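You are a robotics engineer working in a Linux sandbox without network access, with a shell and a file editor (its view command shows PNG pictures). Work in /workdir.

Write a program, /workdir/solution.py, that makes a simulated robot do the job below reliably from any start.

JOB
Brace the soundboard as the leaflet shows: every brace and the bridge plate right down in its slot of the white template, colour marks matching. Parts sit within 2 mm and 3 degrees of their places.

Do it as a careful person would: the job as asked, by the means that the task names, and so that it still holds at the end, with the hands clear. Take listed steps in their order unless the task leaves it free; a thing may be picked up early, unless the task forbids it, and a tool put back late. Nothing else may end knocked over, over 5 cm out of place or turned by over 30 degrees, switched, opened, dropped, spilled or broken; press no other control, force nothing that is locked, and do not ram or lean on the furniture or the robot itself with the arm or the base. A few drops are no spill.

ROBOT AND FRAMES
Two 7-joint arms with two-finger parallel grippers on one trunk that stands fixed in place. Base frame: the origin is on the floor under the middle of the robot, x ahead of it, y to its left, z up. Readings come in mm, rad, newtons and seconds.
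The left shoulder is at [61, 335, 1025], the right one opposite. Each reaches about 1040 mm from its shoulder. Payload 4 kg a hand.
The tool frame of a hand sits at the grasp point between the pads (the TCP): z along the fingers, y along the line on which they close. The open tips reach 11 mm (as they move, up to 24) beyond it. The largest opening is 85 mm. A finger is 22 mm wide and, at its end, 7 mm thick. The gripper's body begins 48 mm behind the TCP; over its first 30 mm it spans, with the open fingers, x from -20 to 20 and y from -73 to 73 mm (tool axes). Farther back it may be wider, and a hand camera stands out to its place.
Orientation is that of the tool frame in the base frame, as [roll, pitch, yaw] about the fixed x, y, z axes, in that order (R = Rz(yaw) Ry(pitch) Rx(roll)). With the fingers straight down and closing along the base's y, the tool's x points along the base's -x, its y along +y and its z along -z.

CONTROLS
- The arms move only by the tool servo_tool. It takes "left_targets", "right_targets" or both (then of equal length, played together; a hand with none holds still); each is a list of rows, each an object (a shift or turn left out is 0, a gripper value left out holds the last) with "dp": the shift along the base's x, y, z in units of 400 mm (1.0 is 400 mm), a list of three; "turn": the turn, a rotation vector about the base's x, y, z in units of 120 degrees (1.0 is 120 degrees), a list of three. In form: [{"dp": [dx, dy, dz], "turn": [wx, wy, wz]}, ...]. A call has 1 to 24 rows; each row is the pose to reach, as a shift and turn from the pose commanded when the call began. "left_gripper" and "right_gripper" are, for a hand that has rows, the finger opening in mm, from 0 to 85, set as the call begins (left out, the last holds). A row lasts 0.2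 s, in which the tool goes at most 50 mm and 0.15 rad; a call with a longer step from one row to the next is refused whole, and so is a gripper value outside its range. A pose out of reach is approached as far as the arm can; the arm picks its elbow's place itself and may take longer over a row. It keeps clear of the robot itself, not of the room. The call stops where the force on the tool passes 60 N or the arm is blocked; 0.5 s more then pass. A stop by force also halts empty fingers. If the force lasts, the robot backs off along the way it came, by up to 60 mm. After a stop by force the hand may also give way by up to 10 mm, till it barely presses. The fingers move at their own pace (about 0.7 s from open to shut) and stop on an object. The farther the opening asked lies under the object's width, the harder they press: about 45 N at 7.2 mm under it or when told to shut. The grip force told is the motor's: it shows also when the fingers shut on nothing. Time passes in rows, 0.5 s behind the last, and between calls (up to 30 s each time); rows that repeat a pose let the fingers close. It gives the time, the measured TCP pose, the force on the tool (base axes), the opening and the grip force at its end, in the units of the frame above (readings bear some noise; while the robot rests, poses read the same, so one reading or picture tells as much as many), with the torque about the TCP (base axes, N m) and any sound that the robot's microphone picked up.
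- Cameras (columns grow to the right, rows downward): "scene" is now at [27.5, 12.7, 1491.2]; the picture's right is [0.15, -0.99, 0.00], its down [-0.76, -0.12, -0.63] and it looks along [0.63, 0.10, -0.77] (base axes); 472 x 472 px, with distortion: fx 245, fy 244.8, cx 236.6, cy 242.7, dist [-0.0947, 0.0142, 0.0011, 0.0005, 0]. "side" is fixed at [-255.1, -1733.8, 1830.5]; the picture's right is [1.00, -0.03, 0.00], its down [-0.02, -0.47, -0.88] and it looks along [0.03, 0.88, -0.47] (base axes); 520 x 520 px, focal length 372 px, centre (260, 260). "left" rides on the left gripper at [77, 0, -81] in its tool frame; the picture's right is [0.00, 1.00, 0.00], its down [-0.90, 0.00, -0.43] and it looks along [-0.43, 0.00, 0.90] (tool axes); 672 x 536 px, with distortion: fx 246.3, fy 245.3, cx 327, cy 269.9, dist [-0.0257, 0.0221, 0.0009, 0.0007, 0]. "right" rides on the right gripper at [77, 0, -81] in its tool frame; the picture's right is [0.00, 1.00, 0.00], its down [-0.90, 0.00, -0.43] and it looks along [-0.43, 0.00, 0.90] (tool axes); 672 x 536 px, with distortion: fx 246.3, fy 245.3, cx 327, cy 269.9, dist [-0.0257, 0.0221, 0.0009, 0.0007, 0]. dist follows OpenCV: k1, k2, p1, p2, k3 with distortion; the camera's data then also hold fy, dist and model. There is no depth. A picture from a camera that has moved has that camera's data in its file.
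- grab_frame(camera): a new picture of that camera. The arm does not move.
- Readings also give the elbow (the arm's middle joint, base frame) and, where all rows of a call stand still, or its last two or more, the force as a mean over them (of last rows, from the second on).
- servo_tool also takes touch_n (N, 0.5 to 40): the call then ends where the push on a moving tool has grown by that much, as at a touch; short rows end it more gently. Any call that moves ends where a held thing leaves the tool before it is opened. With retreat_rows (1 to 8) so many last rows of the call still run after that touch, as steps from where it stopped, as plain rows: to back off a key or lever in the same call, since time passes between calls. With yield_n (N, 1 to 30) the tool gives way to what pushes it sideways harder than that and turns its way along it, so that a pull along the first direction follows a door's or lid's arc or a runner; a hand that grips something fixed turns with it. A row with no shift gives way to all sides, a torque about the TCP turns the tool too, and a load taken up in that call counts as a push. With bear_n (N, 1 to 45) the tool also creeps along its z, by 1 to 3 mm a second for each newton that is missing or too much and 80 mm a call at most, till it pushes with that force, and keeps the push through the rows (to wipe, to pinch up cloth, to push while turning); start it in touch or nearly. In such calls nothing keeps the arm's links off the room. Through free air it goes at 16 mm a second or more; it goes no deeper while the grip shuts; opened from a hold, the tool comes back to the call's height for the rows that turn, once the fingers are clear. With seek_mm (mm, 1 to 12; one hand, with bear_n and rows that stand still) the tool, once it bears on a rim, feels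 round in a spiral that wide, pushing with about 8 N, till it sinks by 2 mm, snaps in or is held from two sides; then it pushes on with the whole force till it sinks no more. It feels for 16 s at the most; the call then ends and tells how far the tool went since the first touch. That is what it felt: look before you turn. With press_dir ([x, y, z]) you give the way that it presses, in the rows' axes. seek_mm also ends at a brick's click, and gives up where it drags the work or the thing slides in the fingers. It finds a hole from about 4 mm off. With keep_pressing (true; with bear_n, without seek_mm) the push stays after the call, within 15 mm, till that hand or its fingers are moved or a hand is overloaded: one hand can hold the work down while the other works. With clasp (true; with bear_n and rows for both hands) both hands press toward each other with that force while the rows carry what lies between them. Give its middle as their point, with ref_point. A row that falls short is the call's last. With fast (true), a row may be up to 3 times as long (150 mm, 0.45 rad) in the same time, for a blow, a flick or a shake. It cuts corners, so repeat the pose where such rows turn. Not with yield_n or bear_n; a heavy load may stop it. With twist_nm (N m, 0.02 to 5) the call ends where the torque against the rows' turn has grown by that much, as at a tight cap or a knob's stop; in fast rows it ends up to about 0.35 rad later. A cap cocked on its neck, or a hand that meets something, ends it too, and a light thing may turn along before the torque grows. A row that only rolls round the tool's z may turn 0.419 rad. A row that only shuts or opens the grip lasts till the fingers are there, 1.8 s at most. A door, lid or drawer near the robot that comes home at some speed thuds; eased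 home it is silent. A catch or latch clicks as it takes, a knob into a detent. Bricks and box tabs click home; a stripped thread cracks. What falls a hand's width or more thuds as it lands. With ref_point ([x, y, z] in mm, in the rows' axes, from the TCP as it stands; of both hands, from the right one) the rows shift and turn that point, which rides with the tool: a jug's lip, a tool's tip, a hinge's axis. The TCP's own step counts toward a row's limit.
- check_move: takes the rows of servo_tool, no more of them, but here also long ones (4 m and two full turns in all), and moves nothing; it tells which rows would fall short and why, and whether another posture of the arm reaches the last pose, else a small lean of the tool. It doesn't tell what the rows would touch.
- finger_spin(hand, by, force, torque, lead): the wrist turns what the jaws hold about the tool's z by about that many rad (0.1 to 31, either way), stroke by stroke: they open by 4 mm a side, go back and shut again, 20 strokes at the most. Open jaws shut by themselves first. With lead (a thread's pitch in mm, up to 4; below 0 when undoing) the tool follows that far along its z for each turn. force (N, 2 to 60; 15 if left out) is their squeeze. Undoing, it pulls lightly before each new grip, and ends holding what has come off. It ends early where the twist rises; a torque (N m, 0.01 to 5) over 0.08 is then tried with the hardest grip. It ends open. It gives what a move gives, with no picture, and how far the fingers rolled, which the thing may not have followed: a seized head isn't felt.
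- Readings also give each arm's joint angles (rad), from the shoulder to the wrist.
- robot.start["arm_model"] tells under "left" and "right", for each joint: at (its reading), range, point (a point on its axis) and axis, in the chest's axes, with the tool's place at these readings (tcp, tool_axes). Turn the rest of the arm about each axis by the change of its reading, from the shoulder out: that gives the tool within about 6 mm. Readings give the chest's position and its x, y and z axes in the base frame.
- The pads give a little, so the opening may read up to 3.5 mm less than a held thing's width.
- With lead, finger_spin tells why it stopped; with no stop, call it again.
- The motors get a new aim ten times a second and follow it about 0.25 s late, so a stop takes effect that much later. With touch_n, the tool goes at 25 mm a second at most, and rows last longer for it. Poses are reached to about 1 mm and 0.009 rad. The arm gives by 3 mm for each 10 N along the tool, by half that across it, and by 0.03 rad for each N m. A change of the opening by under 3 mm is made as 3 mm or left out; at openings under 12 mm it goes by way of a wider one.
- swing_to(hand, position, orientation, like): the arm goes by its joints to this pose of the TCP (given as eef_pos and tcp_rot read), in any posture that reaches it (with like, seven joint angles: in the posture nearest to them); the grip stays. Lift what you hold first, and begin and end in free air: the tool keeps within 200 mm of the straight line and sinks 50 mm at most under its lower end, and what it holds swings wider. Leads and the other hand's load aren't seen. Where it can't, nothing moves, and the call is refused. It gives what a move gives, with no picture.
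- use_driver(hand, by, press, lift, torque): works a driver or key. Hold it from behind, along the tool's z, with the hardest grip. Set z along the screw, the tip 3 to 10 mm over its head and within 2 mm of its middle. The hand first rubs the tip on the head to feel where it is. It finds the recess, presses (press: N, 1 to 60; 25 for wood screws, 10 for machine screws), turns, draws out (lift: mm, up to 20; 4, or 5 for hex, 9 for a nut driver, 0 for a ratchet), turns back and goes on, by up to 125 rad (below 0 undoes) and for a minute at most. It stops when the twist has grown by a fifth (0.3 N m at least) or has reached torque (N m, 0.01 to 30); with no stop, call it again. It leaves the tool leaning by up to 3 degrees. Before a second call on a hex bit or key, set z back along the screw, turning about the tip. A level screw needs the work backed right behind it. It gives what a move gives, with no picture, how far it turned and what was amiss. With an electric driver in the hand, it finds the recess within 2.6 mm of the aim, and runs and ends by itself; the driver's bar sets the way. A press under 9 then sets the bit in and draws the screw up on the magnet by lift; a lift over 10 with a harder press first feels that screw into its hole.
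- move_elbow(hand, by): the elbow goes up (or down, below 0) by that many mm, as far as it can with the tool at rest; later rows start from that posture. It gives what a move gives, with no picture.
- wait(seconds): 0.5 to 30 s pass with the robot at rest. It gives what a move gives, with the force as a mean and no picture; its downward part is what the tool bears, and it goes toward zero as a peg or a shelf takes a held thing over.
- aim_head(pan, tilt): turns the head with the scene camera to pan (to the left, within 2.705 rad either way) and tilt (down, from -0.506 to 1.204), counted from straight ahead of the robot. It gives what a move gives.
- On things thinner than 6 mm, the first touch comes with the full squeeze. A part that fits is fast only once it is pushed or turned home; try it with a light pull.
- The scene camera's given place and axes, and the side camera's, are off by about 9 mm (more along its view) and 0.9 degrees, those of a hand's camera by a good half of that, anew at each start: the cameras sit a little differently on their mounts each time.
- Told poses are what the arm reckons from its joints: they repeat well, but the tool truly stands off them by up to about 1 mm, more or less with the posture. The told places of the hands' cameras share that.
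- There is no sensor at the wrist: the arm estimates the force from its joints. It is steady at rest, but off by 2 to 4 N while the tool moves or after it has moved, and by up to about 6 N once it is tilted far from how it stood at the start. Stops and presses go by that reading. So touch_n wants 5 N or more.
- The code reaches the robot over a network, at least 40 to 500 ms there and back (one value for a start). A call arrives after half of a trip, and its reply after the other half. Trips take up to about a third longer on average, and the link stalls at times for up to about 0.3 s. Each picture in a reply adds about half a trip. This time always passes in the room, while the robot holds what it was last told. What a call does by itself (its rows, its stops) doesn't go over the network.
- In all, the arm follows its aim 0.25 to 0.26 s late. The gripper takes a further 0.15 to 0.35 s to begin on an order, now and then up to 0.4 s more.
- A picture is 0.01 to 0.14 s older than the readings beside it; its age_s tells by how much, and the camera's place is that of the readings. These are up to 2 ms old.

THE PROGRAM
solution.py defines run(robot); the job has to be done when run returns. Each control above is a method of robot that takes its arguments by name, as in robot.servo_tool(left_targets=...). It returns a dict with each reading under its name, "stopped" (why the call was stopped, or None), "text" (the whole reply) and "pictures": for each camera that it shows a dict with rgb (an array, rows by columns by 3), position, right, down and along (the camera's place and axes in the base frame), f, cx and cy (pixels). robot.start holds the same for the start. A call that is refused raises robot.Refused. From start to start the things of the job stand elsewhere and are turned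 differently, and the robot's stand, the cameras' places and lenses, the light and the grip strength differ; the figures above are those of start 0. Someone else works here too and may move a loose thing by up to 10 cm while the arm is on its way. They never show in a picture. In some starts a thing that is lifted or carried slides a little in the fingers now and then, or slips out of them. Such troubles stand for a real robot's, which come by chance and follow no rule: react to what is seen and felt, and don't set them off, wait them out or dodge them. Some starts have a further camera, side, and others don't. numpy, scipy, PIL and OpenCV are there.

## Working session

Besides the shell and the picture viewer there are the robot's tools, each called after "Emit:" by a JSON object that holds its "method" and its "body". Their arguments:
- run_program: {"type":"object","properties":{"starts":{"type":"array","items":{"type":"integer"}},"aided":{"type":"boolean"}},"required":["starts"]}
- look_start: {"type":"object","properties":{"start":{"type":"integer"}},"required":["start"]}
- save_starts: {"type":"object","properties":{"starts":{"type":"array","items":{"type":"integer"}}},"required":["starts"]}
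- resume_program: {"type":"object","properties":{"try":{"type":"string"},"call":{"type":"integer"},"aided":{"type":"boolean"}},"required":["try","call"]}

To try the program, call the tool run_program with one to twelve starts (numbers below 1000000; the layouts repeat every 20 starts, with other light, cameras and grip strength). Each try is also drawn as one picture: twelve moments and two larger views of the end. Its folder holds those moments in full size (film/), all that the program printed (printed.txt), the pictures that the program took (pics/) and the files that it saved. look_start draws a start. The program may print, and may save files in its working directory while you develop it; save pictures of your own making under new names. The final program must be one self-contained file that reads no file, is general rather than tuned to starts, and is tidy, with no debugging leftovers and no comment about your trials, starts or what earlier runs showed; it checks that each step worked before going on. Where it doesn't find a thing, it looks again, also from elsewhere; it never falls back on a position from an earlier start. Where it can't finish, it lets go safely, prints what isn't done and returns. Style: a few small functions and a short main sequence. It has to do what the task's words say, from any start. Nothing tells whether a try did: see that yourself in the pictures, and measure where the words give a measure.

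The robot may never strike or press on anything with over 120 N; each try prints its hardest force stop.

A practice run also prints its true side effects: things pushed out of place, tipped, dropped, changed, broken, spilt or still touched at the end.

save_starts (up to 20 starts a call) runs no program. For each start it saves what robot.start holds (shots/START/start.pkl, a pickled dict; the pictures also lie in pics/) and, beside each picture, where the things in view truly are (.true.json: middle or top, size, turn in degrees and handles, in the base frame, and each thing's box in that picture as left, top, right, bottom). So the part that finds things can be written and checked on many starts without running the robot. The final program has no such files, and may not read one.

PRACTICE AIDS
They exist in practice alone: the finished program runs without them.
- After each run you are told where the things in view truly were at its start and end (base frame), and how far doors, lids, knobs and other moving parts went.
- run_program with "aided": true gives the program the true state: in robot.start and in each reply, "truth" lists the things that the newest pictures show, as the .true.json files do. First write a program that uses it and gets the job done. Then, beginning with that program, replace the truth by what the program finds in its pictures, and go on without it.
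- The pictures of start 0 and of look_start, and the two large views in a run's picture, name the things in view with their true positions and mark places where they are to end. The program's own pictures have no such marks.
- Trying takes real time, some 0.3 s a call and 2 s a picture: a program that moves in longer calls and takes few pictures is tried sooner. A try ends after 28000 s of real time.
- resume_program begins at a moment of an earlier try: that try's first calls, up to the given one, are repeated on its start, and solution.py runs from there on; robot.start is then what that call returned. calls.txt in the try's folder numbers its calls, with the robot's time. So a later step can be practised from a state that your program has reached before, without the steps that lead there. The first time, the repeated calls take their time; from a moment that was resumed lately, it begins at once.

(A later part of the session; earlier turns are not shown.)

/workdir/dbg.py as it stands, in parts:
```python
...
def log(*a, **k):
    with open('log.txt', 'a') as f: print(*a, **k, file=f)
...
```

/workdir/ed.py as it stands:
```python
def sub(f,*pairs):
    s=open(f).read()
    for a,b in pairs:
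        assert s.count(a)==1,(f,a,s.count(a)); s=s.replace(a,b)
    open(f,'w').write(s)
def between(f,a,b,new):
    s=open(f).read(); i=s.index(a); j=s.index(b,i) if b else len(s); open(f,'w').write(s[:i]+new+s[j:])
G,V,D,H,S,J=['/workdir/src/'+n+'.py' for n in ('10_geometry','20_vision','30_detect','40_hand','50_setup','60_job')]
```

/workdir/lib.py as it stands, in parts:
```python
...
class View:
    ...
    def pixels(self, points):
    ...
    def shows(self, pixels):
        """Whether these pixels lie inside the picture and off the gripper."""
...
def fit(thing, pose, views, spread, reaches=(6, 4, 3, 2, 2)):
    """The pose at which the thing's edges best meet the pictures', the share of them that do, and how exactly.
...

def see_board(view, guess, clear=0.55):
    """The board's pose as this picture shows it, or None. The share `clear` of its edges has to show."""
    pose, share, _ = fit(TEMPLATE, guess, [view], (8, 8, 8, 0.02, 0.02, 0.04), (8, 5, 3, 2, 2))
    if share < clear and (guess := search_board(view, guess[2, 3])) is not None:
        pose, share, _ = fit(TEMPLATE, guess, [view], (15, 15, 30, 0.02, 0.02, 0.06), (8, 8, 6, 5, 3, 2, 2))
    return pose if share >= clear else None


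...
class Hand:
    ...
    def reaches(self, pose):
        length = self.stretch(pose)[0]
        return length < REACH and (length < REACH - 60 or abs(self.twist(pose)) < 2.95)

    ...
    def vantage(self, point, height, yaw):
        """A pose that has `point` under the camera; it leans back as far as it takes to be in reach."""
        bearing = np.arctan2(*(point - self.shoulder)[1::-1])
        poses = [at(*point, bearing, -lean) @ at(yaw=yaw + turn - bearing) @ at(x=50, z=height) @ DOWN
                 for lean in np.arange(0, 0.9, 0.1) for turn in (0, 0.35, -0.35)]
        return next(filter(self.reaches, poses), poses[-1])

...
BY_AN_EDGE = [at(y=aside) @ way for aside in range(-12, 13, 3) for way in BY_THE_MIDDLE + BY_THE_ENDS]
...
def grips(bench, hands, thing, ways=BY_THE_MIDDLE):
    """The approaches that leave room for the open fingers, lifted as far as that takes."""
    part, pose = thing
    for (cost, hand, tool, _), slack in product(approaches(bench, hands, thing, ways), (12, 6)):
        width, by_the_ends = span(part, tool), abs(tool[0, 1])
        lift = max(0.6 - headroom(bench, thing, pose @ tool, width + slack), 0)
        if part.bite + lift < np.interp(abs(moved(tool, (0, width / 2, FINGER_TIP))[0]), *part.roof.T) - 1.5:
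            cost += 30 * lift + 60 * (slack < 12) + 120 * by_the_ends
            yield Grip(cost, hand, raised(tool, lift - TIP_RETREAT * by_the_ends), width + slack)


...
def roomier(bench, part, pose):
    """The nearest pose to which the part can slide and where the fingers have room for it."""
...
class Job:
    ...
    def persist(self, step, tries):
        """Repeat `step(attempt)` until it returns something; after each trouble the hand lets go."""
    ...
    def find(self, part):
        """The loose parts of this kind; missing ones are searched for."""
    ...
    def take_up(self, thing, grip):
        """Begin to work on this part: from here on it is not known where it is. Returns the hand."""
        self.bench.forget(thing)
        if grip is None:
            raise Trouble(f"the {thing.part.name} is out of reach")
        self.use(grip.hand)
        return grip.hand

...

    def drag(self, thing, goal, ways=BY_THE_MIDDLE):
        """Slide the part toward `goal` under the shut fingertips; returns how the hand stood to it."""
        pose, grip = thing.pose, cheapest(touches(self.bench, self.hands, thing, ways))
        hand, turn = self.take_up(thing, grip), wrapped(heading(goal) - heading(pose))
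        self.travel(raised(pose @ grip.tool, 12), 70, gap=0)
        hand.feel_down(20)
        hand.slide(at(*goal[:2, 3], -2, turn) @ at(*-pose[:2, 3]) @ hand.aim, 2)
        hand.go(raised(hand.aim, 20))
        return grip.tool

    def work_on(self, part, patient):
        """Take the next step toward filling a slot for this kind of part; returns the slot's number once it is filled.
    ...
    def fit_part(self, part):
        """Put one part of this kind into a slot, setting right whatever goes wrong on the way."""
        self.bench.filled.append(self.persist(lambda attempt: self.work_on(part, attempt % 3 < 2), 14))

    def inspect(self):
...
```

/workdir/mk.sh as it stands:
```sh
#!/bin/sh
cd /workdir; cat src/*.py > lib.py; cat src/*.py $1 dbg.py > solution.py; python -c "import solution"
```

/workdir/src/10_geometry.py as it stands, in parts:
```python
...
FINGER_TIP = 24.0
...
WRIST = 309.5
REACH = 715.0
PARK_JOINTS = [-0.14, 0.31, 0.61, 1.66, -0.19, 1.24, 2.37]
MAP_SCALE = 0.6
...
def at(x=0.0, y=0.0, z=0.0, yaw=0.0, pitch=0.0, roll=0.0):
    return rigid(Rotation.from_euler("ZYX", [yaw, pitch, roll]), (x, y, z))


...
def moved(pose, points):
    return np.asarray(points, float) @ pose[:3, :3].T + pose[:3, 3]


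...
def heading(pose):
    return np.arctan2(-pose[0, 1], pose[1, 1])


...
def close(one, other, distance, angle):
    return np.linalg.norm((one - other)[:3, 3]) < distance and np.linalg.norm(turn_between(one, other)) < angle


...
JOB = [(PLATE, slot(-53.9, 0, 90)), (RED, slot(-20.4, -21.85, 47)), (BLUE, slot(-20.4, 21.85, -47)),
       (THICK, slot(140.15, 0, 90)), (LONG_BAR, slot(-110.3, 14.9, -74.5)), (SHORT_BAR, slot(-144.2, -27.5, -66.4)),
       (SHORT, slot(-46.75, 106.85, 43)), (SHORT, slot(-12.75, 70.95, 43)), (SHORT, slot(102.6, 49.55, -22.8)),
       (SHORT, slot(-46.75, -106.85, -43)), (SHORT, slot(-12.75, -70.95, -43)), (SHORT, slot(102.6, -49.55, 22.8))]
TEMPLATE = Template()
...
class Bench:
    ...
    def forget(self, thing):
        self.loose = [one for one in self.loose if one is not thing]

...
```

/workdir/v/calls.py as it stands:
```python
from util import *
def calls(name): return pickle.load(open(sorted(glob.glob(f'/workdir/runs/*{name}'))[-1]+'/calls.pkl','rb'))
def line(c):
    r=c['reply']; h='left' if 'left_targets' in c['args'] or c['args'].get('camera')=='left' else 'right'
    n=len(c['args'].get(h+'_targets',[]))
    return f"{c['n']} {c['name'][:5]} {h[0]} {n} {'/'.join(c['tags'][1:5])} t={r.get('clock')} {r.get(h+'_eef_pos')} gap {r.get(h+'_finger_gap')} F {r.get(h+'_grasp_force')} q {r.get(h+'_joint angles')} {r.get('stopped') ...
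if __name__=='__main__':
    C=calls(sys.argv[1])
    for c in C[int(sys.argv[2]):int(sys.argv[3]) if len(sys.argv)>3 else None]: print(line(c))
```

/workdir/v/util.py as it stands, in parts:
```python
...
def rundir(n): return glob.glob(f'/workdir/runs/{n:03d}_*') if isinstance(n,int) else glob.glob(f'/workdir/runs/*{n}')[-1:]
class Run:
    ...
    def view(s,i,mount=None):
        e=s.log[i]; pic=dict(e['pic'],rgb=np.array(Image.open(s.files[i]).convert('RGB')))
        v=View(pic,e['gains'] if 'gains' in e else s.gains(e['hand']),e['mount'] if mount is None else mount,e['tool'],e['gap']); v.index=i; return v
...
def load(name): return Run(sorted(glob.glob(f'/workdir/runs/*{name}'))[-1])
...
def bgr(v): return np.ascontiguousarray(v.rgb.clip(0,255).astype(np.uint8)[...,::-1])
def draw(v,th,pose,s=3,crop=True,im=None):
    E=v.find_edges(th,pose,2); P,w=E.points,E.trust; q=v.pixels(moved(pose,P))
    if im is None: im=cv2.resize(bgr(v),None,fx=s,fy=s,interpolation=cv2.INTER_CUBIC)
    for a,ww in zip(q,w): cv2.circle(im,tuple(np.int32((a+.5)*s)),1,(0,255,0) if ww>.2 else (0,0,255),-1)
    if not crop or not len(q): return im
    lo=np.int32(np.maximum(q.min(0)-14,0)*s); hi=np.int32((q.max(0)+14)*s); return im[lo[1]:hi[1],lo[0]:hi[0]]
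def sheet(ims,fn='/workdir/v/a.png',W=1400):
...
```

View /workdir/v/a.png

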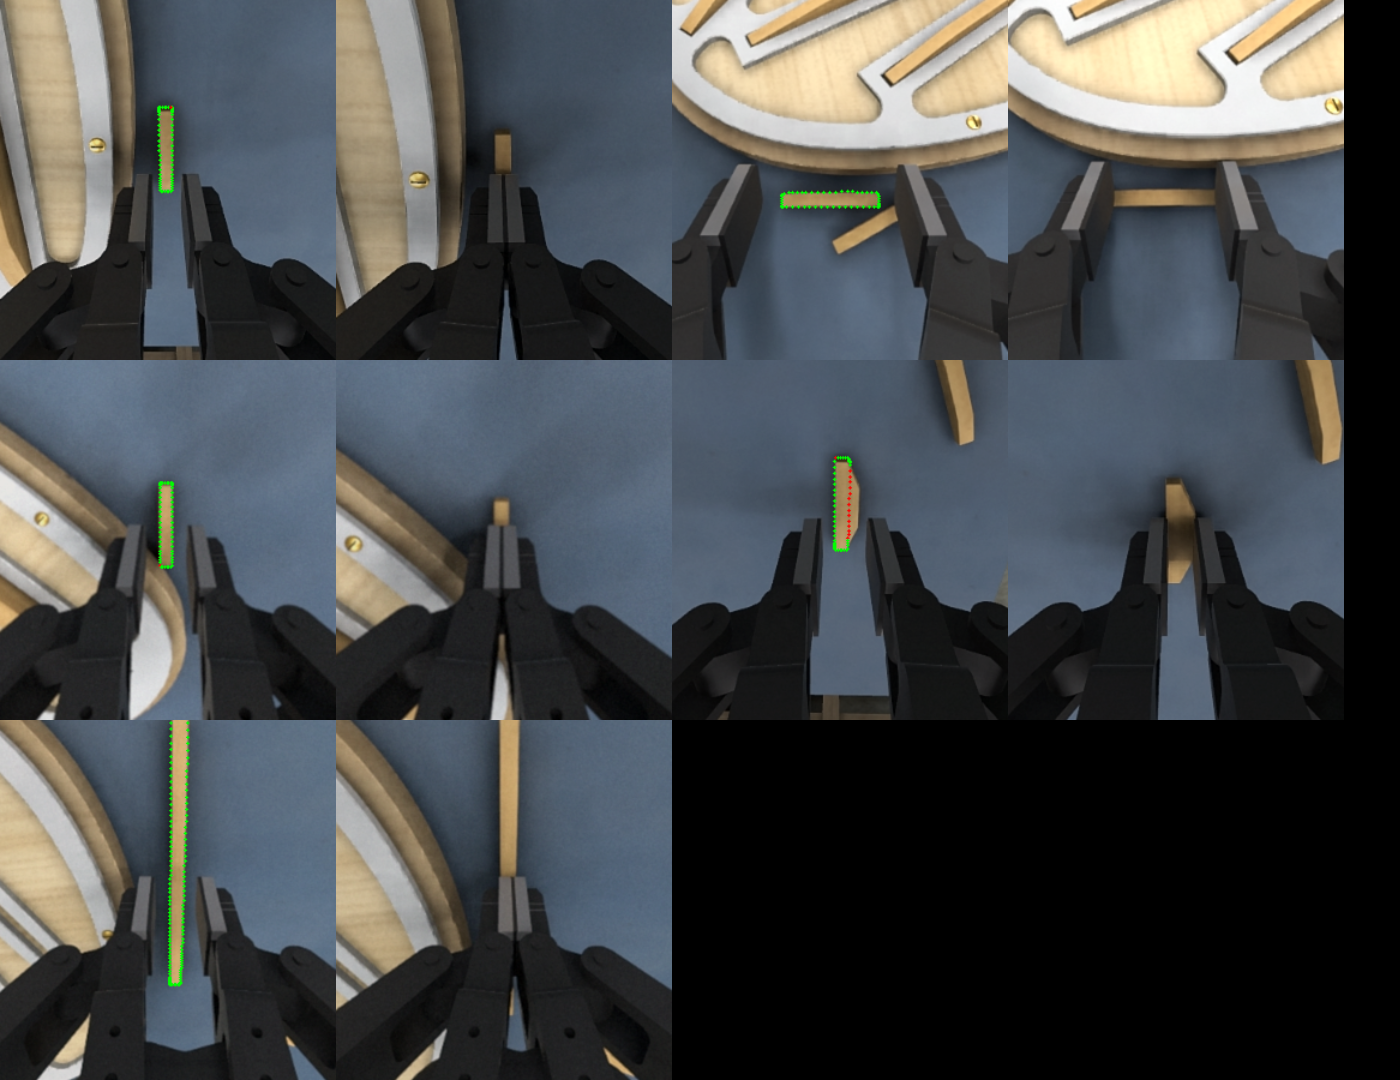

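```bash
cd /workdir; python - <<'E'
from ed import *
sub(G,("REACH = 715.0\n","NEAREST, REACH = 255.0, 715.0\n"))
sub(H,("return length < REACH and (length","return NEAREST < length < REACH and (length"),
('it leans back as far as it takes','it leans as far as it takes'),
("for lean in np.arange(0, 0.9, 0.1) for turn in (0, 0.35, -0.35)]","for lean in sorted(np.arange(-5, 9) / 10, key=abs) for turn in (0, 0.35, -0.35)]"))
sub(J,("if part.bite + lift < np.interp(abs(moved(tool, (0, width / 2, FINGER_TIP))[0]), *part.roof.T) - 1.5:",
"if part.bite + lift < 0.6 * np.interp(abs(moved(tool, (0, width / 2, FINGER_TIP))[0]), *part.roof.T):"))
E
./mk.sh sab_wall.py; cd v; cat > bshare.py <<'E'
from hunt import *
from multiprocessing import Pool
def one(d):
    r=Run(d); out=[]; b=None
    for i,e in enumerate(r.log):
        if e['tags'][0] in('hover','press_home') and b is not None and 'pose' not in e['notes']:
            out.append((round(fit(TEMPLATE,b,[r.view(i)],(8,8,8,.02,.02,.04),(8,5,3,2,2)).share,2),d[-12:],i,e['tags'][0]))
        if e['notes'].get('board') is not None: b=e['notes']['board']
    return out
if __name__=='__main__':
    cv2.setNumThreads(1)
    A=sorted(sum(Pool(2).map(one,rundir(32)),[])); print(len(A),np.percentile([a[0] for a in A],(5,25,50))); print(A[:12])
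    ims=[]
    for a in A[:2]:
        r=load(a[1]); b=[e['notes']['board'] for e in r.log[:a[2]] if e['notes'].get('board') is not None][-1]; ims.append(draw(r.view(a[2]),TEMPLATE,b,1,False))
    sheet(ims)
E
python bshare.py
```

```text
226 [0.83 0.88 0.93]
[(np.float64(0.55), '032_start152', 176, 'hover'), (np.float64(0.71), '032_start146', 141, 'hover'), (np.float64(0.81), '032_start154', 161, 'hover'), (np.float64(0.81), '032_start157', 155, 'hover'), (np.float64(0.82), '032_start145', 81, 'hover'), (np.float64(0.82), '032_start146', 129, 'hover'), (np.float64(0.82), '032_start156', 87, 'hover'), (np.float64(0.82), '032_start156', 177, 'hover'), (np.float64(0.83), '032_start145', 132, 'hover'), (np.float64(0.83), '032_start146', 142, 'press_home'), (np.float64(0.83), '032_start148', 211, 'hover'), (np.float64(0.83), '032_start152', 122, 'hover')]
```

View /workdir/v/a.png

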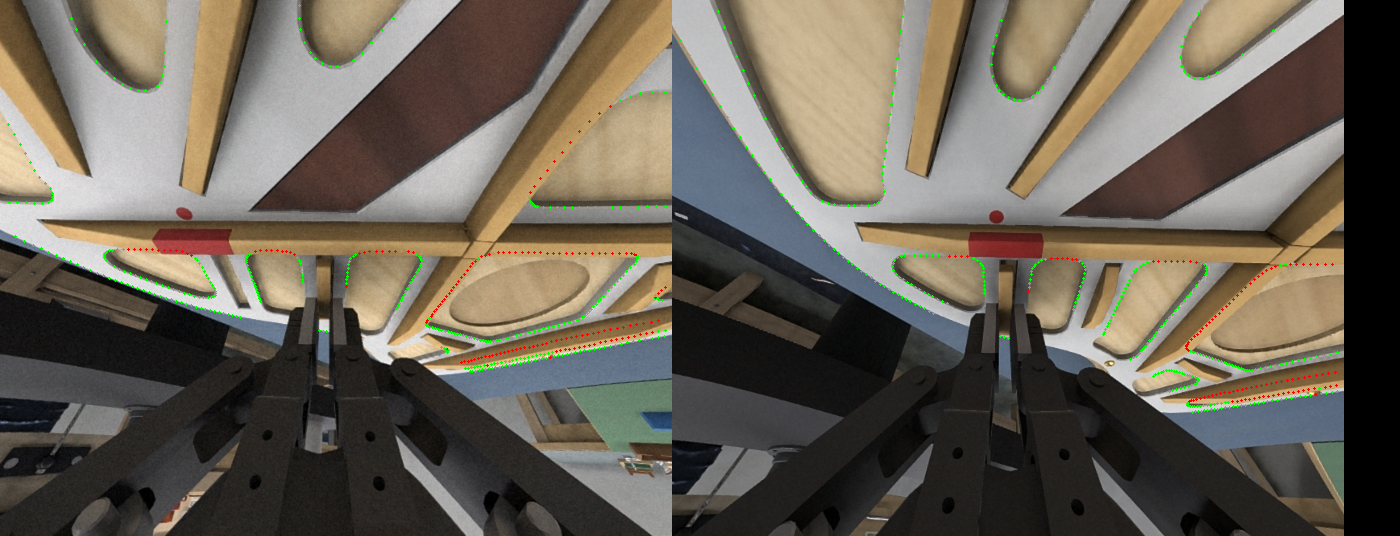

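```bash
cd /workdir/v; cat > bwrong.py <<'E'
from hunt import *
g=np.random.default_rng(0); out=[]
for name in('032_start152','032_start146'):
    r=load(name); b=None
    for i,e in enumerate(r.log):
        if e['tags'][0] in('hover','press_home') and b is not None:
            v=r.view(i)
            for k in range(3):
                a=g.uniform(0,7); d=g.uniform(6,60); p,s,_=fit(TEMPLATE,b@at(d*np.cos(a),d*np.sin(a),0,g.normal()*.05),[v],(8,8,8,.02,.02,.04),(8,5,3,2,2))
                if not close(p,b,3,.03): out.append(s)
        if e['notes'].get('board') is not None: b=e['notes']['board']
print(len(out),np.percentile(out,(50,90,99,100)))
E
python bwrong.py
```

```text
202 [0.12 0.2  0.32 0.45]
```

```bash
cd /workdir; python - <<'E'
from ed import *
sub(V,("def see_board(view, guess, clear=0.55):","def see_board(view, guess, clear=0.48):"))
sub(J,("""            bench.forget(thing)
            self.drag(thing, roomier(bench, *thing), BY_AN_EDGE)
            return
""","""            return self.make_room(thing)
"""),
("""    def drag(self, thing, goal""",'''    def make_room(self, thing):
        self.bench.forget(thing)
        self.drag(thing, roomier(self.bench, *thing), BY_AN_EDGE)

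    def drag(self, thing, goal'''),
("""        self.bench.filled.append(self.persist(lambda attempt: self.work_on(part, attempt % 3 < 2), 14))
""","""        def step(attempt):
            return self.make_room(self.find(part)[-1]) if attempt in (7, 11) else self.work_on(part, attempt % 3 < 2)

        self.bench.filled.append(self.persist(step, 16))
"""),
('''"""Put one part of this kind into a slot, setting right whatever goes wrong on the way."""''',
 '''"""Put one part of this kind into a slot, setting right what goes wrong; one that keeps resisting is shifted."""'''))
E
./mk.sh; awk 'length>120' src/*.py
```

```text
(no output)
```

Emit:
{"method": "run_program", "body": {"starts": [213,203,215,202,205,209,200,204,206,219]}}

```text
start 213: the program ran to its end; ended at 725 s after 484 calls; force stops 0; side effects: none; picture: runs/033_start213/film.png
truly, at the start (base frame, mm): red-marked cross brace middle [376.0, 410.0, 747.0], turned 1.0 degrees; blue-marked cross brace middle [394.0, -114.0, 747.0], turned 2.0 degrees; thick upper brace middle [350.0, -160.0, 748.0], turned -8.0 degrees; long tone bar middle [323.0, 472.0, 747.0], turned 2.0 degrees; short tone bar middle [284.0, 543.0, 747.0], turned 162.0 degrees; short brace middle [579.0, 428.0, 745.0], turned -33.0 degrees; short brace middle [490.0, 530.0, 745.0], turned 32.0 degrees; short brace middle [398.0, 571.0, 745.0], turned 103.0 degrees; short brace middle [309.0, -235.0, 745.0], turned -26.0 degrees; short brace middle [245.0, -258.0, 745.0], turned 4.0 degrees; short brace middle [450.0, -227.0, 745.0], turned 20.0 degrees; rosewood bridge plate middle [538.0, -248.0, 759.0], turned -3.0 degrees; spruce soundboard middle [402.0, 141.0, 754.0], turned -90.0 degrees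; wing nut middle [452.0, 772.0, 759.0], turned -48.0 degrees; wing nut middle [407.0, 772.0, 759.0], turned -48.0 degrees; brass locating pin middle [500.0, 802.0, 766.0], turned -90.0 degrees
truly, at the end (base frame, mm): red-marked cross brace middle [380.0, 153.0, 770.0], turned -43.0 degrees; blue-marked cross brace middle [424.0, 153.0, 770.0], turned -137.0 degrees; thick upper brace middle [402.0, -8.0, 771.0], turned 180.0 degrees; long tone bar middle [416.0, 242.0, 769.0], turned 16.0 degrees; short tone bar middle [374.0, 277.0, 769.0], turned -156.0 degrees; short brace middle [331.0, 145.0, 768.0], turned -133.0 degrees; short brace middle [473.0, 145.0, 768.0], turned -47.0 degrees; short brace middle [509.0, 179.0, 768.0], turned -47.0 degrees; short brace middle [452.0, 30.0, 768.0], turned 67.0 degrees; short brace middle [295.0, 179.0, 768.0], turned -133.0 degrees; short brace middle [352.0, 30.0, 768.0], turned -67.0 degrees; rosewood bridge plate middle [401.0, 186.0, 764.0], turned -90.0 degrees; spruce soundboard middle [402.0, 141.0, 754.0], turned -90.0 degrees; blue fret eraser middle [497.0, -580.0, 752.0], turned -97.0 degrees; brass slide middle [517.0, -665.0, 769.0], turned -90.0 degrees; red pick tin middle [597.0, -595.0, 751.0], turned -82.0 degrees

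start 203: the program ran to its end; ended at 733 s after 508 calls; force stops 0; side effects: none; picture: runs/033_start203/film.png
truly, at the start (base frame, mm): red-marked cross brace middle [411.0, 359.0, 747.0], turned 3.0 degrees; blue-marked cross brace middle [429.0, -166.0, 747.0], turned -4.0 degrees; thick upper brace middle [424.0, -222.0, 748.0], turned -8.0 degrees; long tone bar middle [661.0, 476.0, 747.0], turned -161.0 degrees; short tone bar middle [336.0, 460.0, 747.0], turned 111.0 degrees; short brace middle [631.0, 330.0, 745.0], turned -1.0 degrees; short brace middle [413.0, 472.0, 745.0], turned -28.0 degrees; short brace middle [594.0, 408.0, 745.0], turned -26.0 degrees; short brace middle [422.0, -319.0, 745.0], turned 2.0 degrees; short brace middle [323.0, -301.0, 745.0], turned 141.0 degrees; short brace middle [523.0, -303.0, 745.0], turned 6.0 degrees; rosewood bridge plate middle [691.0, -257.0, 759.0], turned 36.0 degrees; spruce soundboard middle [452.0, 91.0, 754.0], turned -90.0 degrees; wing nut middle [457.0, 722.0, 759.0], turned -48.0 degrees; wing nut middle [502.0, 722.0, 759.0], turned -48.0 degrees; brass locating pin middle [550.0, 752.0, 766.0], turned -90.0 degrees
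truly, at the end (base frame, mm): red-marked cross brace middle [430.0, 103.0, 770.0], turned -43.0 degrees; blue-marked cross brace middle [474.0, 103.0, 770.0], turned -137.0 degrees; thick upper brace middle [452.0, -58.0, 771.0], turned 180.0 degrees; long tone bar middle [467.0, 193.0, 769.0], turned -164.0 degrees; short tone bar middle [424.0, 226.0, 769.0], turned 24.0 degrees; short brace middle [346.0, 129.0, 768.0], turned -133.0 degrees; short brace middle [559.0, 129.0, 768.0], turned 134.0 degrees; short brace middle [381.0, 94.0, 768.0], turned -133.0 degrees; short brace middle [523.0, 95.0, 768.0], turned -47.0 degrees; short brace middle [502.0, -21.0, 768.0], turned 67.0 degrees; short brace middle [402.0, -21.0, 768.0], turned -67.0 degrees; rosewood bridge plate middle [453.0, 136.0, 764.0], turned -90.0 degrees; spruce soundboard middle [452.0, 91.0, 754.0], turned -90.0 degrees; blue fret eraser middle [547.0, -630.0, 752.0], turned -97.0 degrees; brass slide middle [567.0, -715.0, 769.0], turned -90.0 degrees; leaflet middle [778.0, 83.0, 873.0], turned -100.0 degrees
Trouble: the short brace is not between the fingers.

start 215: the program ran to its end; ended at 776 s after 471 calls; force stops 0; side effects: none; picture: runs/033_start215/film.png
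truly, at the start (base frame, mm): red-marked cross brace middle [560.0, 246.0, 747.0], turned 9.0 degrees; blue-marked cross brace middle [510.0, -276.0, 747.0], turned 1.0 degrees; thick upper brace middle [467.0, -329.0, 748.0], turned 0.0 degrees; long tone bar middle [325.0, 317.0, 747.0], turned -88.0 degrees; short tone bar middle [452.0, 383.0, 747.0], turned -69.0 degrees; short brace middle [529.0, 309.0, 745.0], turned -19.0 degrees; short brace middle [603.0, 364.0, 745.0], turned -6.0 degrees; short brace middle [596.0, 452.0, 745.0], turned 31.0 degrees; short brace middle [382.0, -363.0, 745.0], turned -14.0 degrees; short brace middle [358.0, -432.0, 745.0], turned -2.0 degrees; short brace middle [479.0, -393.0, 745.0], turned 12.0 degrees; rosewood bridge plate middle [614.0, -364.0, 759.0], turned -9.0 degrees; spruce soundboard middle [502.0, -9.0, 754.0], turned -90.0 degrees; leaflet middle [827.0, -99.0, 873.0], turned -98.0 degrees; wing nut middle [507.0, 622.0, 759.0], turned -48.0 degrees; bridge plate rest middle [614.0, -364.0, 748.0], turned -99.0 degrees
truly, at the end (base frame, mm): red-marked cross brace middle [480.0, 3.0, 770.0], turned -43.0 degrees; blue-marked cross brace middle [524.0, 3.0, 770.0], turned -137.0 degrees; thick upper brace middle [502.0, -158.0, 771.0], turned -180.0 degrees; long tone bar middle [517.0, 92.0, 769.0], turned -165.0 degrees; short tone bar middle [474.0, 127.0, 769.0], turned -156.0 degrees; short brace middle [608.0, 29.0, 768.0], turned 132.0 degrees; short brace middle [431.0, -6.0, 768.0], turned -133.0 degrees; short brace middle [394.0, 29.0, 768.0], turned -133.0 degrees; short brace middle [573.0, -5.0, 768.0], turned -47.0 degrees; short brace middle [552.0, -120.0, 768.0], turned -113.0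 degrees; short brace middle [453.0, -121.0, 768.0], turned -67.0 degrees; rosewood bridge plate middle [501.0, 36.0, 764.0], turned -90.0 degrees; spruce soundboard middle [502.0, -9.0, 754.0], turned -90.0 degrees; blue fret eraser middle [597.0, -730.0, 752.0], turned -97.0 degrees; leaflet middle [827.0, -99.0, 873.0], turned -98.0 degrees; bridge plate rest middle [614.0, -364.0, 748.0], turned -99.0 degrees

start 202: the program ran to its end; ended at 1034 s after 631 calls; force stops 0; side effects: none; picture: runs/033_start202/film.png
truly, at the start (base frame, mm): red-marked cross brace middle [513.0, 217.0, 747.0], turned -1.0 degrees; blue-marked cross brace middle [561.0, -313.0, 747.0], turned -8.0 degrees; thick upper brace middle [437.0, -371.0, 748.0], turned -9.0 degrees; long tone bar middle [526.0, 176.0, 747.0], turned 4.0 degrees; short tone bar middle [500.0, 253.0, 747.0], turned -4.0 degrees; short brace middle [521.0, 291.0, 745.0], turned 18.0 degrees; short brace middle [698.0, 243.0, 745.0], turned -19.0 degrees; short brace middle [579.0, 347.0, 745.0], turned 17.0 degrees; short brace middle [508.0, -474.0, 745.0], turned -17.0 degrees; short brace middle [333.0, -431.0, 745.0], turned -9.0 degrees; short brace middle [524.0, -416.0, 745.0], turned -15.0 degrees; rosewood bridge plate middle [636.0, -429.0, 759.0], turned 17.0 degrees; spruce soundboard middle [502.0, -59.0, 754.0], turned -90.0 degrees; bridge plate rest middle [636.0, -429.0, 748.0], turned -73.0 degrees; leaflet middle [851.0, -180.0, 873.0], turned -97.0 degrees
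truly, at the end (base frame, mm): red-marked cross brace middle [480.0, -48.0, 770.0], turned -43.0 degrees; blue-marked cross brace middle [524.0, -48.0, 770.0], turned -137.0 degrees; thick upper brace middle [502.0, -208.0, 771.0], turned 180.0 degrees; long tone bar middle [517.0, 42.0, 769.0], turned 15.0 degrees; short tone bar middle [474.0, 76.0, 769.0], turned -156.0 degrees; short brace middle [609.0, -21.0, 768.0], turned -46.0 degrees; short brace middle [395.0, -21.0, 768.0], turned -133.0 degrees; short brace middle [431.0, -55.0, 768.0], turned -133.0 degrees; short brace middle [573.0, -55.0, 768.0], turned 134.0 degrees; short brace middle [552.0, -171.0, 768.0], turned 68.0 degrees; short brace middle [452.0, -171.0, 768.0], turned 113.0 degrees; rosewood bridge plate middle [502.0, -15.0, 764.0], turned -90.0 degrees; spruce soundboard middle [502.0, -59.0, 754.0], turned -90.0 degrees; bridge plate rest middle [636.0, -429.0, 748.0], turned -73.0 degrees; blue fret eraser middle [597.0, -780.0, 752.0], turned -97.0 degrees; leaflet middle [851.0, -180.0, 873.0], turned -97.0 degrees
Trouble: the red cross brace is not between the fingers.
Trouble: the right arm stopped: stopped in row 8 (right hand): the held thing left the tool; the commanded pose is now the measured one.
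Trouble: the right arm stopped: stopped in row 6 (right hand): the held thing left the tool; the commanded pose is now the measured one.

start 205: the program ran to its end; ended at 639 s after 472 calls; force stops 0; side effects: none; picture: runs/033_start205/film.png
truly, at the start (base frame, mm): red-marked cross brace middle [451.0, 368.0, 747.0], turned -2.0 degrees; blue-marked cross brace middle [417.0, -153.0, 747.0], turned 2.0 degrees; thick upper brace middle [357.0, -206.0, 748.0], turned 12.0 degrees; long tone bar middle [436.0, 545.0, 747.0], turned 161.0 degrees; short tone bar middle [321.0, 484.0, 747.0], turned 81.0 degrees; short brace middle [584.0, 435.0, 745.0], turned -21.0 degrees; short brace middle [481.0, 442.0, 745.0], turned -66.0 degrees; short brace middle [568.0, 495.0, 745.0], turned -3.0 degrees; short brace middle [356.0, -313.0, 745.0], turned -30.0 degrees; short brace middle [329.0, -254.0, 745.0], turned -177.0 degrees; short brace middle [510.0, -241.0, 745.0], turned 5.0 degrees; rosewood bridge plate middle [598.0, -293.0, 759.0], turned 5.0 degrees; spruce soundboard middle [452.0, 91.0, 754.0], turned -90.0 degrees; wing nut middle [502.0, 722.0, 759.0], turned -48.0 degrees; wing nut middle [457.0, 722.0, 759.0], turned -48.0 degrees; brass locating pin middle [550.0, 752.0, 766.0], turned -90.0 degrees
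truly, at the end (base frame, mm): red-marked cross brace middle [430.0, 103.0, 770.0], turned -43.0 degrees; blue-marked cross brace middle [474.0, 103.0, 770.0], turned -137.0 degrees; thick upper brace middle [452.0, -58.0, 771.0], turned 0.0 degrees; long tone bar middle [466.0, 193.0, 769.0], turned -164.0 degrees; short tone bar middle [424.0, 226.0, 769.0], turned -156.0 degrees; short brace middle [345.0, 130.0, 768.0], turned -133.0 degrees; short brace middle [559.0, 129.0, 768.0], turned 134.0 degrees; short brace middle [523.0, 94.0, 768.0], turned -47.0 degrees; short brace middle [402.0, -20.0, 768.0], turned -68.0 degrees; short brace middle [502.0, -20.0, 768.0], turned 67.0 degrees; short brace middle [381.0, 96.0, 768.0], turned -133.0 degrees; rosewood bridge plate middle [453.0, 136.0, 764.0], turned -90.0 degrees; spruce soundboard middle [452.0, 91.0, 754.0], turned -90.0 degrees; blue fret eraser middle [547.0, -630.0, 752.0], turned -97.0 degrees; brass slide middle [567.0, -715.0, 769.0], turned -90.0 degrees; red pick tin middle [647.0, -645.0, 751.0], turned -82.0 degrees

start 209: the program ran to its end; ended at 819 s after 505 calls; force stops 0; side effects: none; picture: runs/033_start209/film.png
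truly, at the start (base frame, mm): red-marked cross brace middle [466.0, 296.0, 747.0], turned 2.0 degrees; blue-marked cross brace middle [532.0, -212.0, 747.0], turned -175.0 degrees; thick upper brace middle [474.0, -269.0, 748.0], turned -4.0 degrees; long tone bar middle [692.0, 292.0, 747.0], turned -95.0 degrees; short tone bar middle [512.0, 343.0, 747.0], turned -14.0 degrees; short brace middle [621.0, 340.0, 745.0], turned 176.0 degrees; short brace middle [522.0, 396.0, 745.0], turned 1.0 degrees; short brace middle [608.0, 425.0, 745.0], turned -151.0 degrees; short brace middle [503.0, -376.0, 745.0], turned -21.0 degrees; short brace middle [348.0, -345.0, 745.0], turned -104.0 degrees; short brace middle [566.0, -318.0, 745.0], turned 7.0 degrees; rosewood bridge plate middle [643.0, -325.0, 759.0], turned -1.0 degrees; wing nut middle [552.0, 672.0, 759.0], turned -48.0 degrees; wing nut middle [507.0, 672.0, 759.0], turned -48.0 degrees; spruce soundboard middle [502.0, 41.0, 754.0], turned -90.0 degrees; brass locating pin middle [600.0, 702.0, 766.0], turned -90.0 degrees
truly, at the end (base frame, mm): red-marked cross brace middle [480.0, 52.0, 770.0], turned -43.0 degrees; blue-marked cross brace middle [524.0, 52.0, 770.0], turned -137.0 degrees; thick upper brace middle [503.0, -108.0, 771.0], turned 180.0 degrees; long tone bar middle [517.0, 142.0, 769.0], turned -165.0 degrees; short tone bar middle [474.0, 176.0, 769.0], turned 24.0 degrees; short brace middle [395.0, 79.0, 768.0], turned 47.0 degrees; short brace middle [609.0, 79.0, 768.0], turned 132.0 degrees; short brace middle [431.0, 45.0, 768.0], turned 47.0 degrees; short brace middle [572.0, 45.0, 768.0], turned -47.0 degrees; short brace middle [552.0, -71.0, 768.0], turned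 67.0 degrees; short brace middle [452.0, -70.0, 768.0], turned -67.0 degrees; rosewood bridge plate middle [502.0, 86.0, 764.0], turned -90.0 degrees; spruce soundboard middle [502.0, 41.0, 754.0], turned -90.0 degrees; blue fret eraser middle [597.0, -680.0, 752.0], turned -97.0 degrees; leaflet middle [825.0, -44.0, 873.0], turned -91.0 degrees; brass slide middle [617.0, -765.0, 769.0], turned -90.0 degrees
Trouble: the short tone bar is not between the fingers.

start 200: the program ran to its end; ended at 730 s after 504 calls; force stops 0; side effects: none; picture: runs/033_start200/film.png
truly, at the start (base frame, mm): red-marked cross brace middle [627.0, 372.0, 747.0], turned 0.0 degrees; blue-marked cross brace middle [607.0, -166.0, 747.0], turned 7.0 degrees; thick upper brace middle [586.0, -222.0, 748.0], turned -4.0 degrees; long tone bar middle [533.0, 412.0, 747.0], turned 11.0 degrees; short tone bar middle [543.0, 461.0, 747.0], turned 10.0 degrees; short brace middle [816.0, 364.0, 745.0], turned 34.0 degrees; short brace middle [711.0, 473.0, 745.0], turned 16.0 degrees; short brace middle [668.0, 553.0, 745.0], turned 118.0 degrees; short brace middle [459.0, -300.0, 745.0], turned -19.0 degrees; short brace middle [661.0, -282.0, 745.0], turned 177.0 degrees; short brace middle [565.0, -323.0, 745.0], turned -21.0 degrees; rosewood bridge plate middle [735.0, -265.0, 759.0], turned -5.0 degrees; spruce soundboard middle [602.0, 91.0, 754.0], turned -90.0 degrees; wing nut middle [607.0, 722.0, 759.0], turned -48.0 degrees; bridge plate rest middle [735.0, -265.0, 748.0], turned -95.0 degrees; wing nut middle [652.0, 722.0, 759.0], turned -48.0 degrees
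truly, at the end (base frame, mm): red-marked cross brace middle [580.0, 103.0, 770.0], turned -43.0 degrees; blue-marked cross brace middle [624.0, 102.0, 770.0], turned -137.0 degrees; thick upper brace middle [602.0, -58.0, 771.0], turned 180.0 degrees; long tone bar middle [617.0, 192.0, 769.0], turned -164.0 degrees; short tone bar middle [574.0, 227.0, 769.0], turned 24.0 degrees; short brace middle [495.0, 129.0, 768.0], turned -133.0 degrees; short brace middle [673.0, 94.0, 768.0], turned -48.0 degrees; short brace middle [709.0, 129.0, 768.0], turned 133.0 degrees; short brace middle [652.0, -20.0, 768.0], turned 67.0 degrees; short brace middle [531.0, 94.0, 768.0], turned 47.0 degrees; short brace middle [552.0, -21.0, 768.0], turned -67.0 degrees; rosewood bridge plate middle [602.0, 135.0, 764.0], turned -90.0 degrees; spruce soundboard middle [602.0, 91.0, 754.0], turned -90.0 degrees; leaflet middle [901.0, -29.0, 873.0], turned -85.0 degrees; blue fret eraser middle [697.0, -630.0, 752.0], turned -97.0 degrees; brass slide middle [717.0, -715.0, 769.0], turned -90.0 degrees
Trouble: the blue cross brace is no longer where it was seen.

start 204: the program ran to its end; ended at 744 s after 560 calls; force stops 0; side effects: none; picture: runs/033_start204/film.png
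truly, at the start (base frame, mm): red-marked cross brace middle [569.0, 303.0, 747.0], turned -5.0 degrees; blue-marked cross brace middle [600.0, -191.0, 747.0], turned 0.0 degrees; thick upper brace middle [556.0, -255.0, 748.0], turned -12.0 degrees; long tone bar middle [508.0, 392.0, 747.0], turned -146.0 degrees; short tone bar middle [496.0, 480.0, 747.0], turned -166.0 degrees; short brace middle [795.0, 310.0, 745.0], turned 12.0 degrees; short brace middle [687.0, 383.0, 745.0], turned -101.0 degrees; short brace middle [810.0, 397.0, 745.0], turned 56.0 degrees; short brace middle [588.0, -367.0, 745.0], turned -10.0 degrees; short brace middle [464.0, -321.0, 745.0], turned -120.0 degrees; short brace middle [620.0, -319.0, 745.0], turned 37.0 degrees; rosewood bridge plate middle [719.0, -306.0, 759.0], turned 5.0 degrees; spruce soundboard middle [602.0, 41.0, 754.0], turned -90.0 degrees; wing nut middle [607.0, 672.0, 759.0], turned -48.0 degrees; wing nut middle [652.0, 672.0, 759.0], turned -48.0 degrees; wing nut middle [607.0, 730.0, 759.0], turned -70.0 degrees
truly, at the end (base frame, mm): red-marked cross brace middle [580.0, 52.0, 770.0], turned -43.0 degrees; blue-marked cross brace middle [624.0, 52.0, 770.0], turned -137.0 degrees; thick upper brace middle [602.0, -108.0, 771.0], turned -180.0 degrees; long tone bar middle [616.0, 143.0, 769.0], turned 16.0 degrees; short tone bar middle [574.0, 176.0, 769.0], turned -156.0 degrees; short brace middle [673.0, 45.0, 768.0], turned -47.0 degrees; short brace middle [708.0, 79.0, 768.0], turned -47.0 degrees; short brace middle [496.0, 78.0, 770.0], turned -133.0 degrees; short brace middle [552.0, -70.0, 768.0], turned -67.0 degrees; short brace middle [652.0, -71.0, 768.0], turned -113.0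 degrees; short brace middle [531.0, 45.0, 768.0], turned -133.0 degrees; rosewood bridge plate middle [602.0, 86.0, 764.0], turned -90.0 degrees; spruce soundboard middle [602.0, 41.0, 754.0], turned -90.0 degrees; leaflet middle [894.0, -80.0, 873.0], turned -94.0 degrees; blue fret eraser middle [697.0, -680.0, 752.0], turned -97.0 degrees; bridge plate rest middle [719.0, -306.0, 748.0], turned -85.0 degrees
Trouble: the right arm stopped: stopped in row 12 (right hand): the held thing left the tool; the commanded pose is now the measured one.
Trouble: the left arm stopped: stopped in row 18 (left hand): the held thing left the tool; the commanded pose is now the measured one.

start 206: the program ran to its end; ended at 672 s after 493 calls; force stops 0; side effects: none; picture: runs/033_start206/film.png
truly, at the start (base frame, mm): red-marked cross brace middle [583.0, 299.0, 747.0], turned 6.0 degrees; blue-marked cross brace middle [592.0, -199.0, 747.0], turned 4.0 degrees; thick upper brace middle [536.0, -282.0, 748.0], turned 2.0 degrees; long tone bar middle [527.0, 402.0, 747.0], turned -177.0 degrees; short tone bar middle [591.0, 491.0, 747.0], turned -123.0 degrees; short brace middle [671.0, 348.0, 745.0], turned -1.0 degrees; short brace middle [820.0, 376.0, 745.0], turned 41.0 degrees; short brace middle [731.0, 429.0, 745.0], turned -138.0 degrees; short brace middle [511.0, -349.0, 745.0], turned -37.0 degrees; short brace middle [470.0, -391.0, 745.0], turned -10.0 degrees; short brace middle [605.0, -367.0, 745.0], turned 19.0 degrees; rosewood bridge plate middle [714.0, -309.0, 759.0], turned 30.0 degrees; spruce soundboard middle [602.0, 41.0, 754.0], turned -90.0 degrees; bridge plate rest middle [714.0, -309.0, 748.0], turned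 -60.0 degrees
truly, at the end (base frame, mm): red-marked cross brace middle [580.0, 52.0, 770.0], turned -43.0 degrees; blue-marked cross brace middle [624.0, 52.0, 770.0], turned -137.0 degrees; thick upper brace middle [601.0, -108.0, 771.0], turned 0.0 degrees; long tone bar middle [617.0, 143.0, 769.0], turned 15.0 degrees; short tone bar middle [574.0, 176.0, 769.0], turned -156.0 degrees; short brace middle [709.0, 79.0, 768.0], turned -47.0 degrees; short brace middle [494.0, 79.0, 768.0], turned -133.0 degrees; short brace middle [531.0, 45.0, 768.0], turned 47.0 degrees; short brace middle [553.0, -71.0, 768.0], turned -68.0 degrees; short brace middle [652.0, -70.0, 768.0], turned -112.0 degrees; short brace middle [673.0, 45.0, 768.0], turned -47.0 degrees; rosewood bridge plate middle [602.0, 86.0, 764.0], turned -90.0 degrees; spruce soundboard middle [602.0, 41.0, 754.0], turned -90.0 degrees; leaflet middle [943.0, 120.0, 873.0], turned -97.0 degrees; blue fret eraser middle [697.0, -680.0, 752.0], turned -97.0 degrees; bridge plate rest middle [714.0, -309.0, 748.0], turned -60.0 degrees

start 219: the program ran to its end; ended at 642 s after 501 calls; force stops 0; side effects: none; picture: runs/033_start219/film.png
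truly, at the start (base frame, mm): red-marked cross brace middle [509.0, 225.0, 747.0], turned -2.0 degrees; blue-marked cross brace middle [531.0, -263.0, 747.0], turned -10.0 degrees; thick upper brace middle [421.0, -326.0, 748.0], turned 5.0 degrees; long tone bar middle [470.0, 281.0, 747.0], turned 169.0 degrees; short tone bar middle [438.0, 441.0, 747.0], turned 43.0 degrees; short brace middle [728.0, 281.0, 745.0], turned -19.0 degrees; short brace middle [593.0, 328.0, 745.0], turned 96.0 degrees; short brace middle [596.0, 401.0, 745.0], turned -66.0 degrees; short brace middle [398.0, -365.0, 745.0], turned -14.0 degrees; short brace middle [468.0, -424.0, 745.0], turned -42.0 degrees; short brace middle [605.0, -359.0, 745.0], turned -31.0 degrees; rosewood bridge plate middle [705.0, -378.0, 759.0], turned -32.0 degrees; spruce soundboard middle [502.0, -9.0, 754.0], turned -90.0 degrees; leaflet middle [825.0, 8.0, 873.0], turned -81.0 degrees
truly, at the end (base frame, mm): red-marked cross brace middle [480.0, 2.0, 770.0], turned -43.0 degrees; blue-marked cross brace middle [524.0, 2.0, 770.0], turned -137.0 degrees; thick upper brace middle [502.0, -158.0, 771.0], turned 0.0 degrees; long tone bar middle [516.0, 92.0, 769.0], turned 16.0 degrees; short tone bar middle [474.0, 126.0, 769.0], turned 24.0 degrees; short brace middle [452.0, -120.0, 768.0], turned -67.0 degrees; short brace middle [430.0, -5.0, 768.0], turned -133.0 degrees; short brace middle [394.0, 29.0, 768.0], turned -133.0 degrees; short brace middle [552.0, -121.0, 768.0], turned -113.0 degrees; short brace middle [573.0, -5.0, 768.0], turned 133.0 degrees; short brace middle [609.0, 29.0, 768.0], turned -47.0 degrees; rosewood bridge plate middle [502.0, 36.0, 764.0], turned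 -90.0 degrees; spruce soundboard middle [502.0, -9.0, 754.0], turned -90.0 degrees; leaflet middle [825.0, 8.0, 873.0], turned -81.0 degrees; blue fret eraser middle [597.0, -730.0, 752.0], turned -97.0 degrees; brass slide middle [617.0, -815.0, 769.0], turned -90.0 degrees
Trouble: the short brace is no longer where it was seen.
```

```bash
cd /workdir; tail -48 runs/033_start204/log.txt | cut -c1-200; ls runs/033_start204
```

```text
   down [-0.37  0.08  1.39  0.33  9.27 -0.96]
  felt -0.49
  see 1.00 [ 0.02  0.63 -0.53 -0.    0.19 -0.02]  see 1.00 [-0.03 -0.02 -0.28 -0.    0.29  0.04]
  thick upper brace right grip 1.00 z 740.8 gap 12.0 F 20 [0.12 0.19 0.83]
  held 1.00 [-0.05  0.01  0.47 -0.13 -0.4   0.13]
   down [ 0.38 -0.02  1.73 -2.49  0.07 -0.23]
  felt 0.09
  see 1.00 [ 0.51  0.01 -0.54 -0.    0.26 -1.38]  see 1.00 [ 0.08  0.04 -0.17 -0.    0.3   0.38]
  long tone bar left grip 1.00 z 740.3 gap 6.8 F 30 [ 0.05 -0.05  3.6 ]
  held 0.98 [-0.04  0.02 -1.05 -0.19 -0.14  0.01]
   down [-0.33 -0.17  1.46 -1.9   2.29  2.03]
  felt -1.10
  see 1.00 [ 0.45 -0.64 -0.36 -0.    0.16  0.66]  see 1.00 [ 0.32 -0.17 -0.02  0.    0.15 -0.66]
  short tone bar left grip 1.00 z 740.3 gap 6.8 F 30 [0.04 0.68 1.3 ]
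  held 0.88 [-0.29  0.01 -0.82 -0.07 -0.14 -0.05]
   down [ 0.25 -0.02  0.86  1.59  0.94 -0.44]
  felt -0.96
  see 1.00 [0.02 1.37 0.   0.   0.03 4.98]  see 0.98 [ 0.06  0.04  0.02  0.    0.06 -2.99]
  short brace right grip 1.00 z 740.3 gap 6.5 F 29 [-0.06  0.38  1.38]
  held 0.71 [-0.15 -0.    0.06  0.01 -0.19 -0.02]
   down [-0.14  0.08  2.04  2.13  1.31  3.11]
  felt -0.32
  see 1.00 [ 0.93  0.16 -0.11 -0.    0.04 -7.11]  see 1.00 [ 0.03 -0.08 -0.06 -0.    0.08 -2.85]
  short brace right grip 1.00 z 740.1 gap 6.5 F 29 [ 0.25  0.04 -0.83]
  held 0.71 [-0.23 -0.    0.33  0.   -0.13  0.  ]
   down [-0.36  0.37  2.02  5.7   0.07  1.88]
  felt -0.08
  see 1.00 [ 0.05 -0.03 -0.04 -0.   -0.04  4.29]  see 1.00 [ 0.07  0.06 -0.15 -0.   -0.06  2.1 ]
  short brace right grip 1.00 z 740.7 gap 6.5 F 29 [-0.04  0.25 -2.57]
  held 0.94 [ 0.37  0.01 -1.17 -0.04 -0.67  0.03]
   down [ 0.3   0.06  1.71  2.89 -4.01 -4.27]
  felt -0.52
  see 1.00 [ 0.24 -0.41 -0.16  0.    0.08  2.6 ]  see 0.94 [ 0.14  0.13 -0.05 -0.    0.08  4.1 ]
  short brace left grip 1.00 z 740.2 gap 6.5 F 29 [ 0.16 -0.45  4.66]
  held 1.00 [-0.04  0.01 -0.01 -0.06  0.18 -0.08]
   down [-0.31 -0.2   1.37 -1.49 -3.1  -0.8 ]
  felt -0.90
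  see 1.00 [ 0.14 -0.11 -0.11  0.    0.09  0.53]  see 1.00 [ 0.05 -0.03 -0.1   0.    0.11  3.06]
  short brace left grip 1.00 z 739.8 gap 6.5 F 29 [ 0.17 -0.62  3.75]
  held 1.00 [-0.07 -0.01 -2.13  0.06  0.1   0.06]
   down [ 0.72 -0.13 -0.97  0.61 -0.75 -0.86]
  felt -0.68
  see 1.00 [-0.14 -0.07  0.   -0.   -0.01  0.35]  see 1.00 [ 0.05 -0.13  0.02  0.   -0.05 -1.27]
  short brace left grip 1.00 z 739.7 gap 6.5 F 29 [-0.25 -0.53 -9.3 ]
  held 0.50 [-0.58  0.02 -0.36 -0.09 -0.09  0.11]
   down [-0.06 -0.25  1.5  -0.22 -0.33 -3.53]
  felt -0.73
inspect [1.   1.   1.   1.   0.96 0.71 1.   1.   0.98 0.89 0.97 0.86]
calls.pkl
calls.txt
film
film.png
log.txt
pics
printed.txt
solution.py
views.pkl
```

```bash
cd /workdir/v; python - <<'E'
from hunt import *
from calls import calls,line
r=load('033_start204'); n=len(r.log); C=calls('033_start204')
ims=[]
for i in range(n-18,n):
    e=r.log[i]; print(i,e['tags'][:2],e['tool'][:3,3].round(1),round(np.degrees(heading(e['tool']))),e['call'])
b=r.log[-3]['notes']['board']; P=moved(b@JOB[9][1],(0,0,5)); print(P)
for i in range(n-18,n):
    v=r.view(i); q=v.pixels(P).astype(int)
    if v.shows(v.pixels(P)) or r.log[i]['tags'][0]in('hover','press_home') and 0<q[0]<670 and 0<q[1]<530:
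        im=np.ascontiguousarray(cv2.resize(bgr(v)[max(q[1]-58,0):q[1]+58,max(q[0]-58,0):q[0]+58],(348,348),interpolation=cv2.INTER_CUBIC)); cv2.putText(im,str(i),(3,14),0,.5,(0,0,255),1); ims.append(im)
sheet(ims[-12:])
E
```

```text
92 ['hover', 'insert'] [708.4  78.6 813.9] -48 467
93 ['hover', 'insert'] [708.8  79.3 796.7] -47 470
94 ['press_home', 'insert'] [708.8  79.  812.9] -47 476
95 ['locate', 'pick'] [817.  320.6 877.2] 11 488
96 ['locate', 'pick'] [796.2 310.1 790.6] 11 491
97 ['pick', 'insert'] [796.3 309.8 767.8] 12 496
98 ['hover', 'insert'] [674.1  44.4 814.3] -47 502
99 ['hover', 'insert'] [673.6  44.1 799.8] -47 505
100 ['press_home', 'insert'] [673.5  44.3 813.5] -47 511
101 ['locate', 'pick'] [811.2 436.5 873.2] 55 522
102 ['locate', 'pick'] [810.2 399.4 791.8] 56 525
103 ['pick', 'insert'] [810.4 399.4 768.5] 56 530
104 ['hover', 'insert'] [494.   77.8 815.2] -133 536
105 ['hover', 'insert'] [493.3  78.2 798.1] -133 539
106 ['press_home', 'insert'] [493.5  78.5 814.7] -132 545
107 ['views', 'inspect'] [ 651.   103.6 1000.3] 90 554
108 ['views', 'inspect'] [ 552.   103.5 1000. ] 90 557
109 ['views', 'inspect'] [ 601.1   24.1 1000.7] 90 560
[494.94  79.69 768.09]
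```

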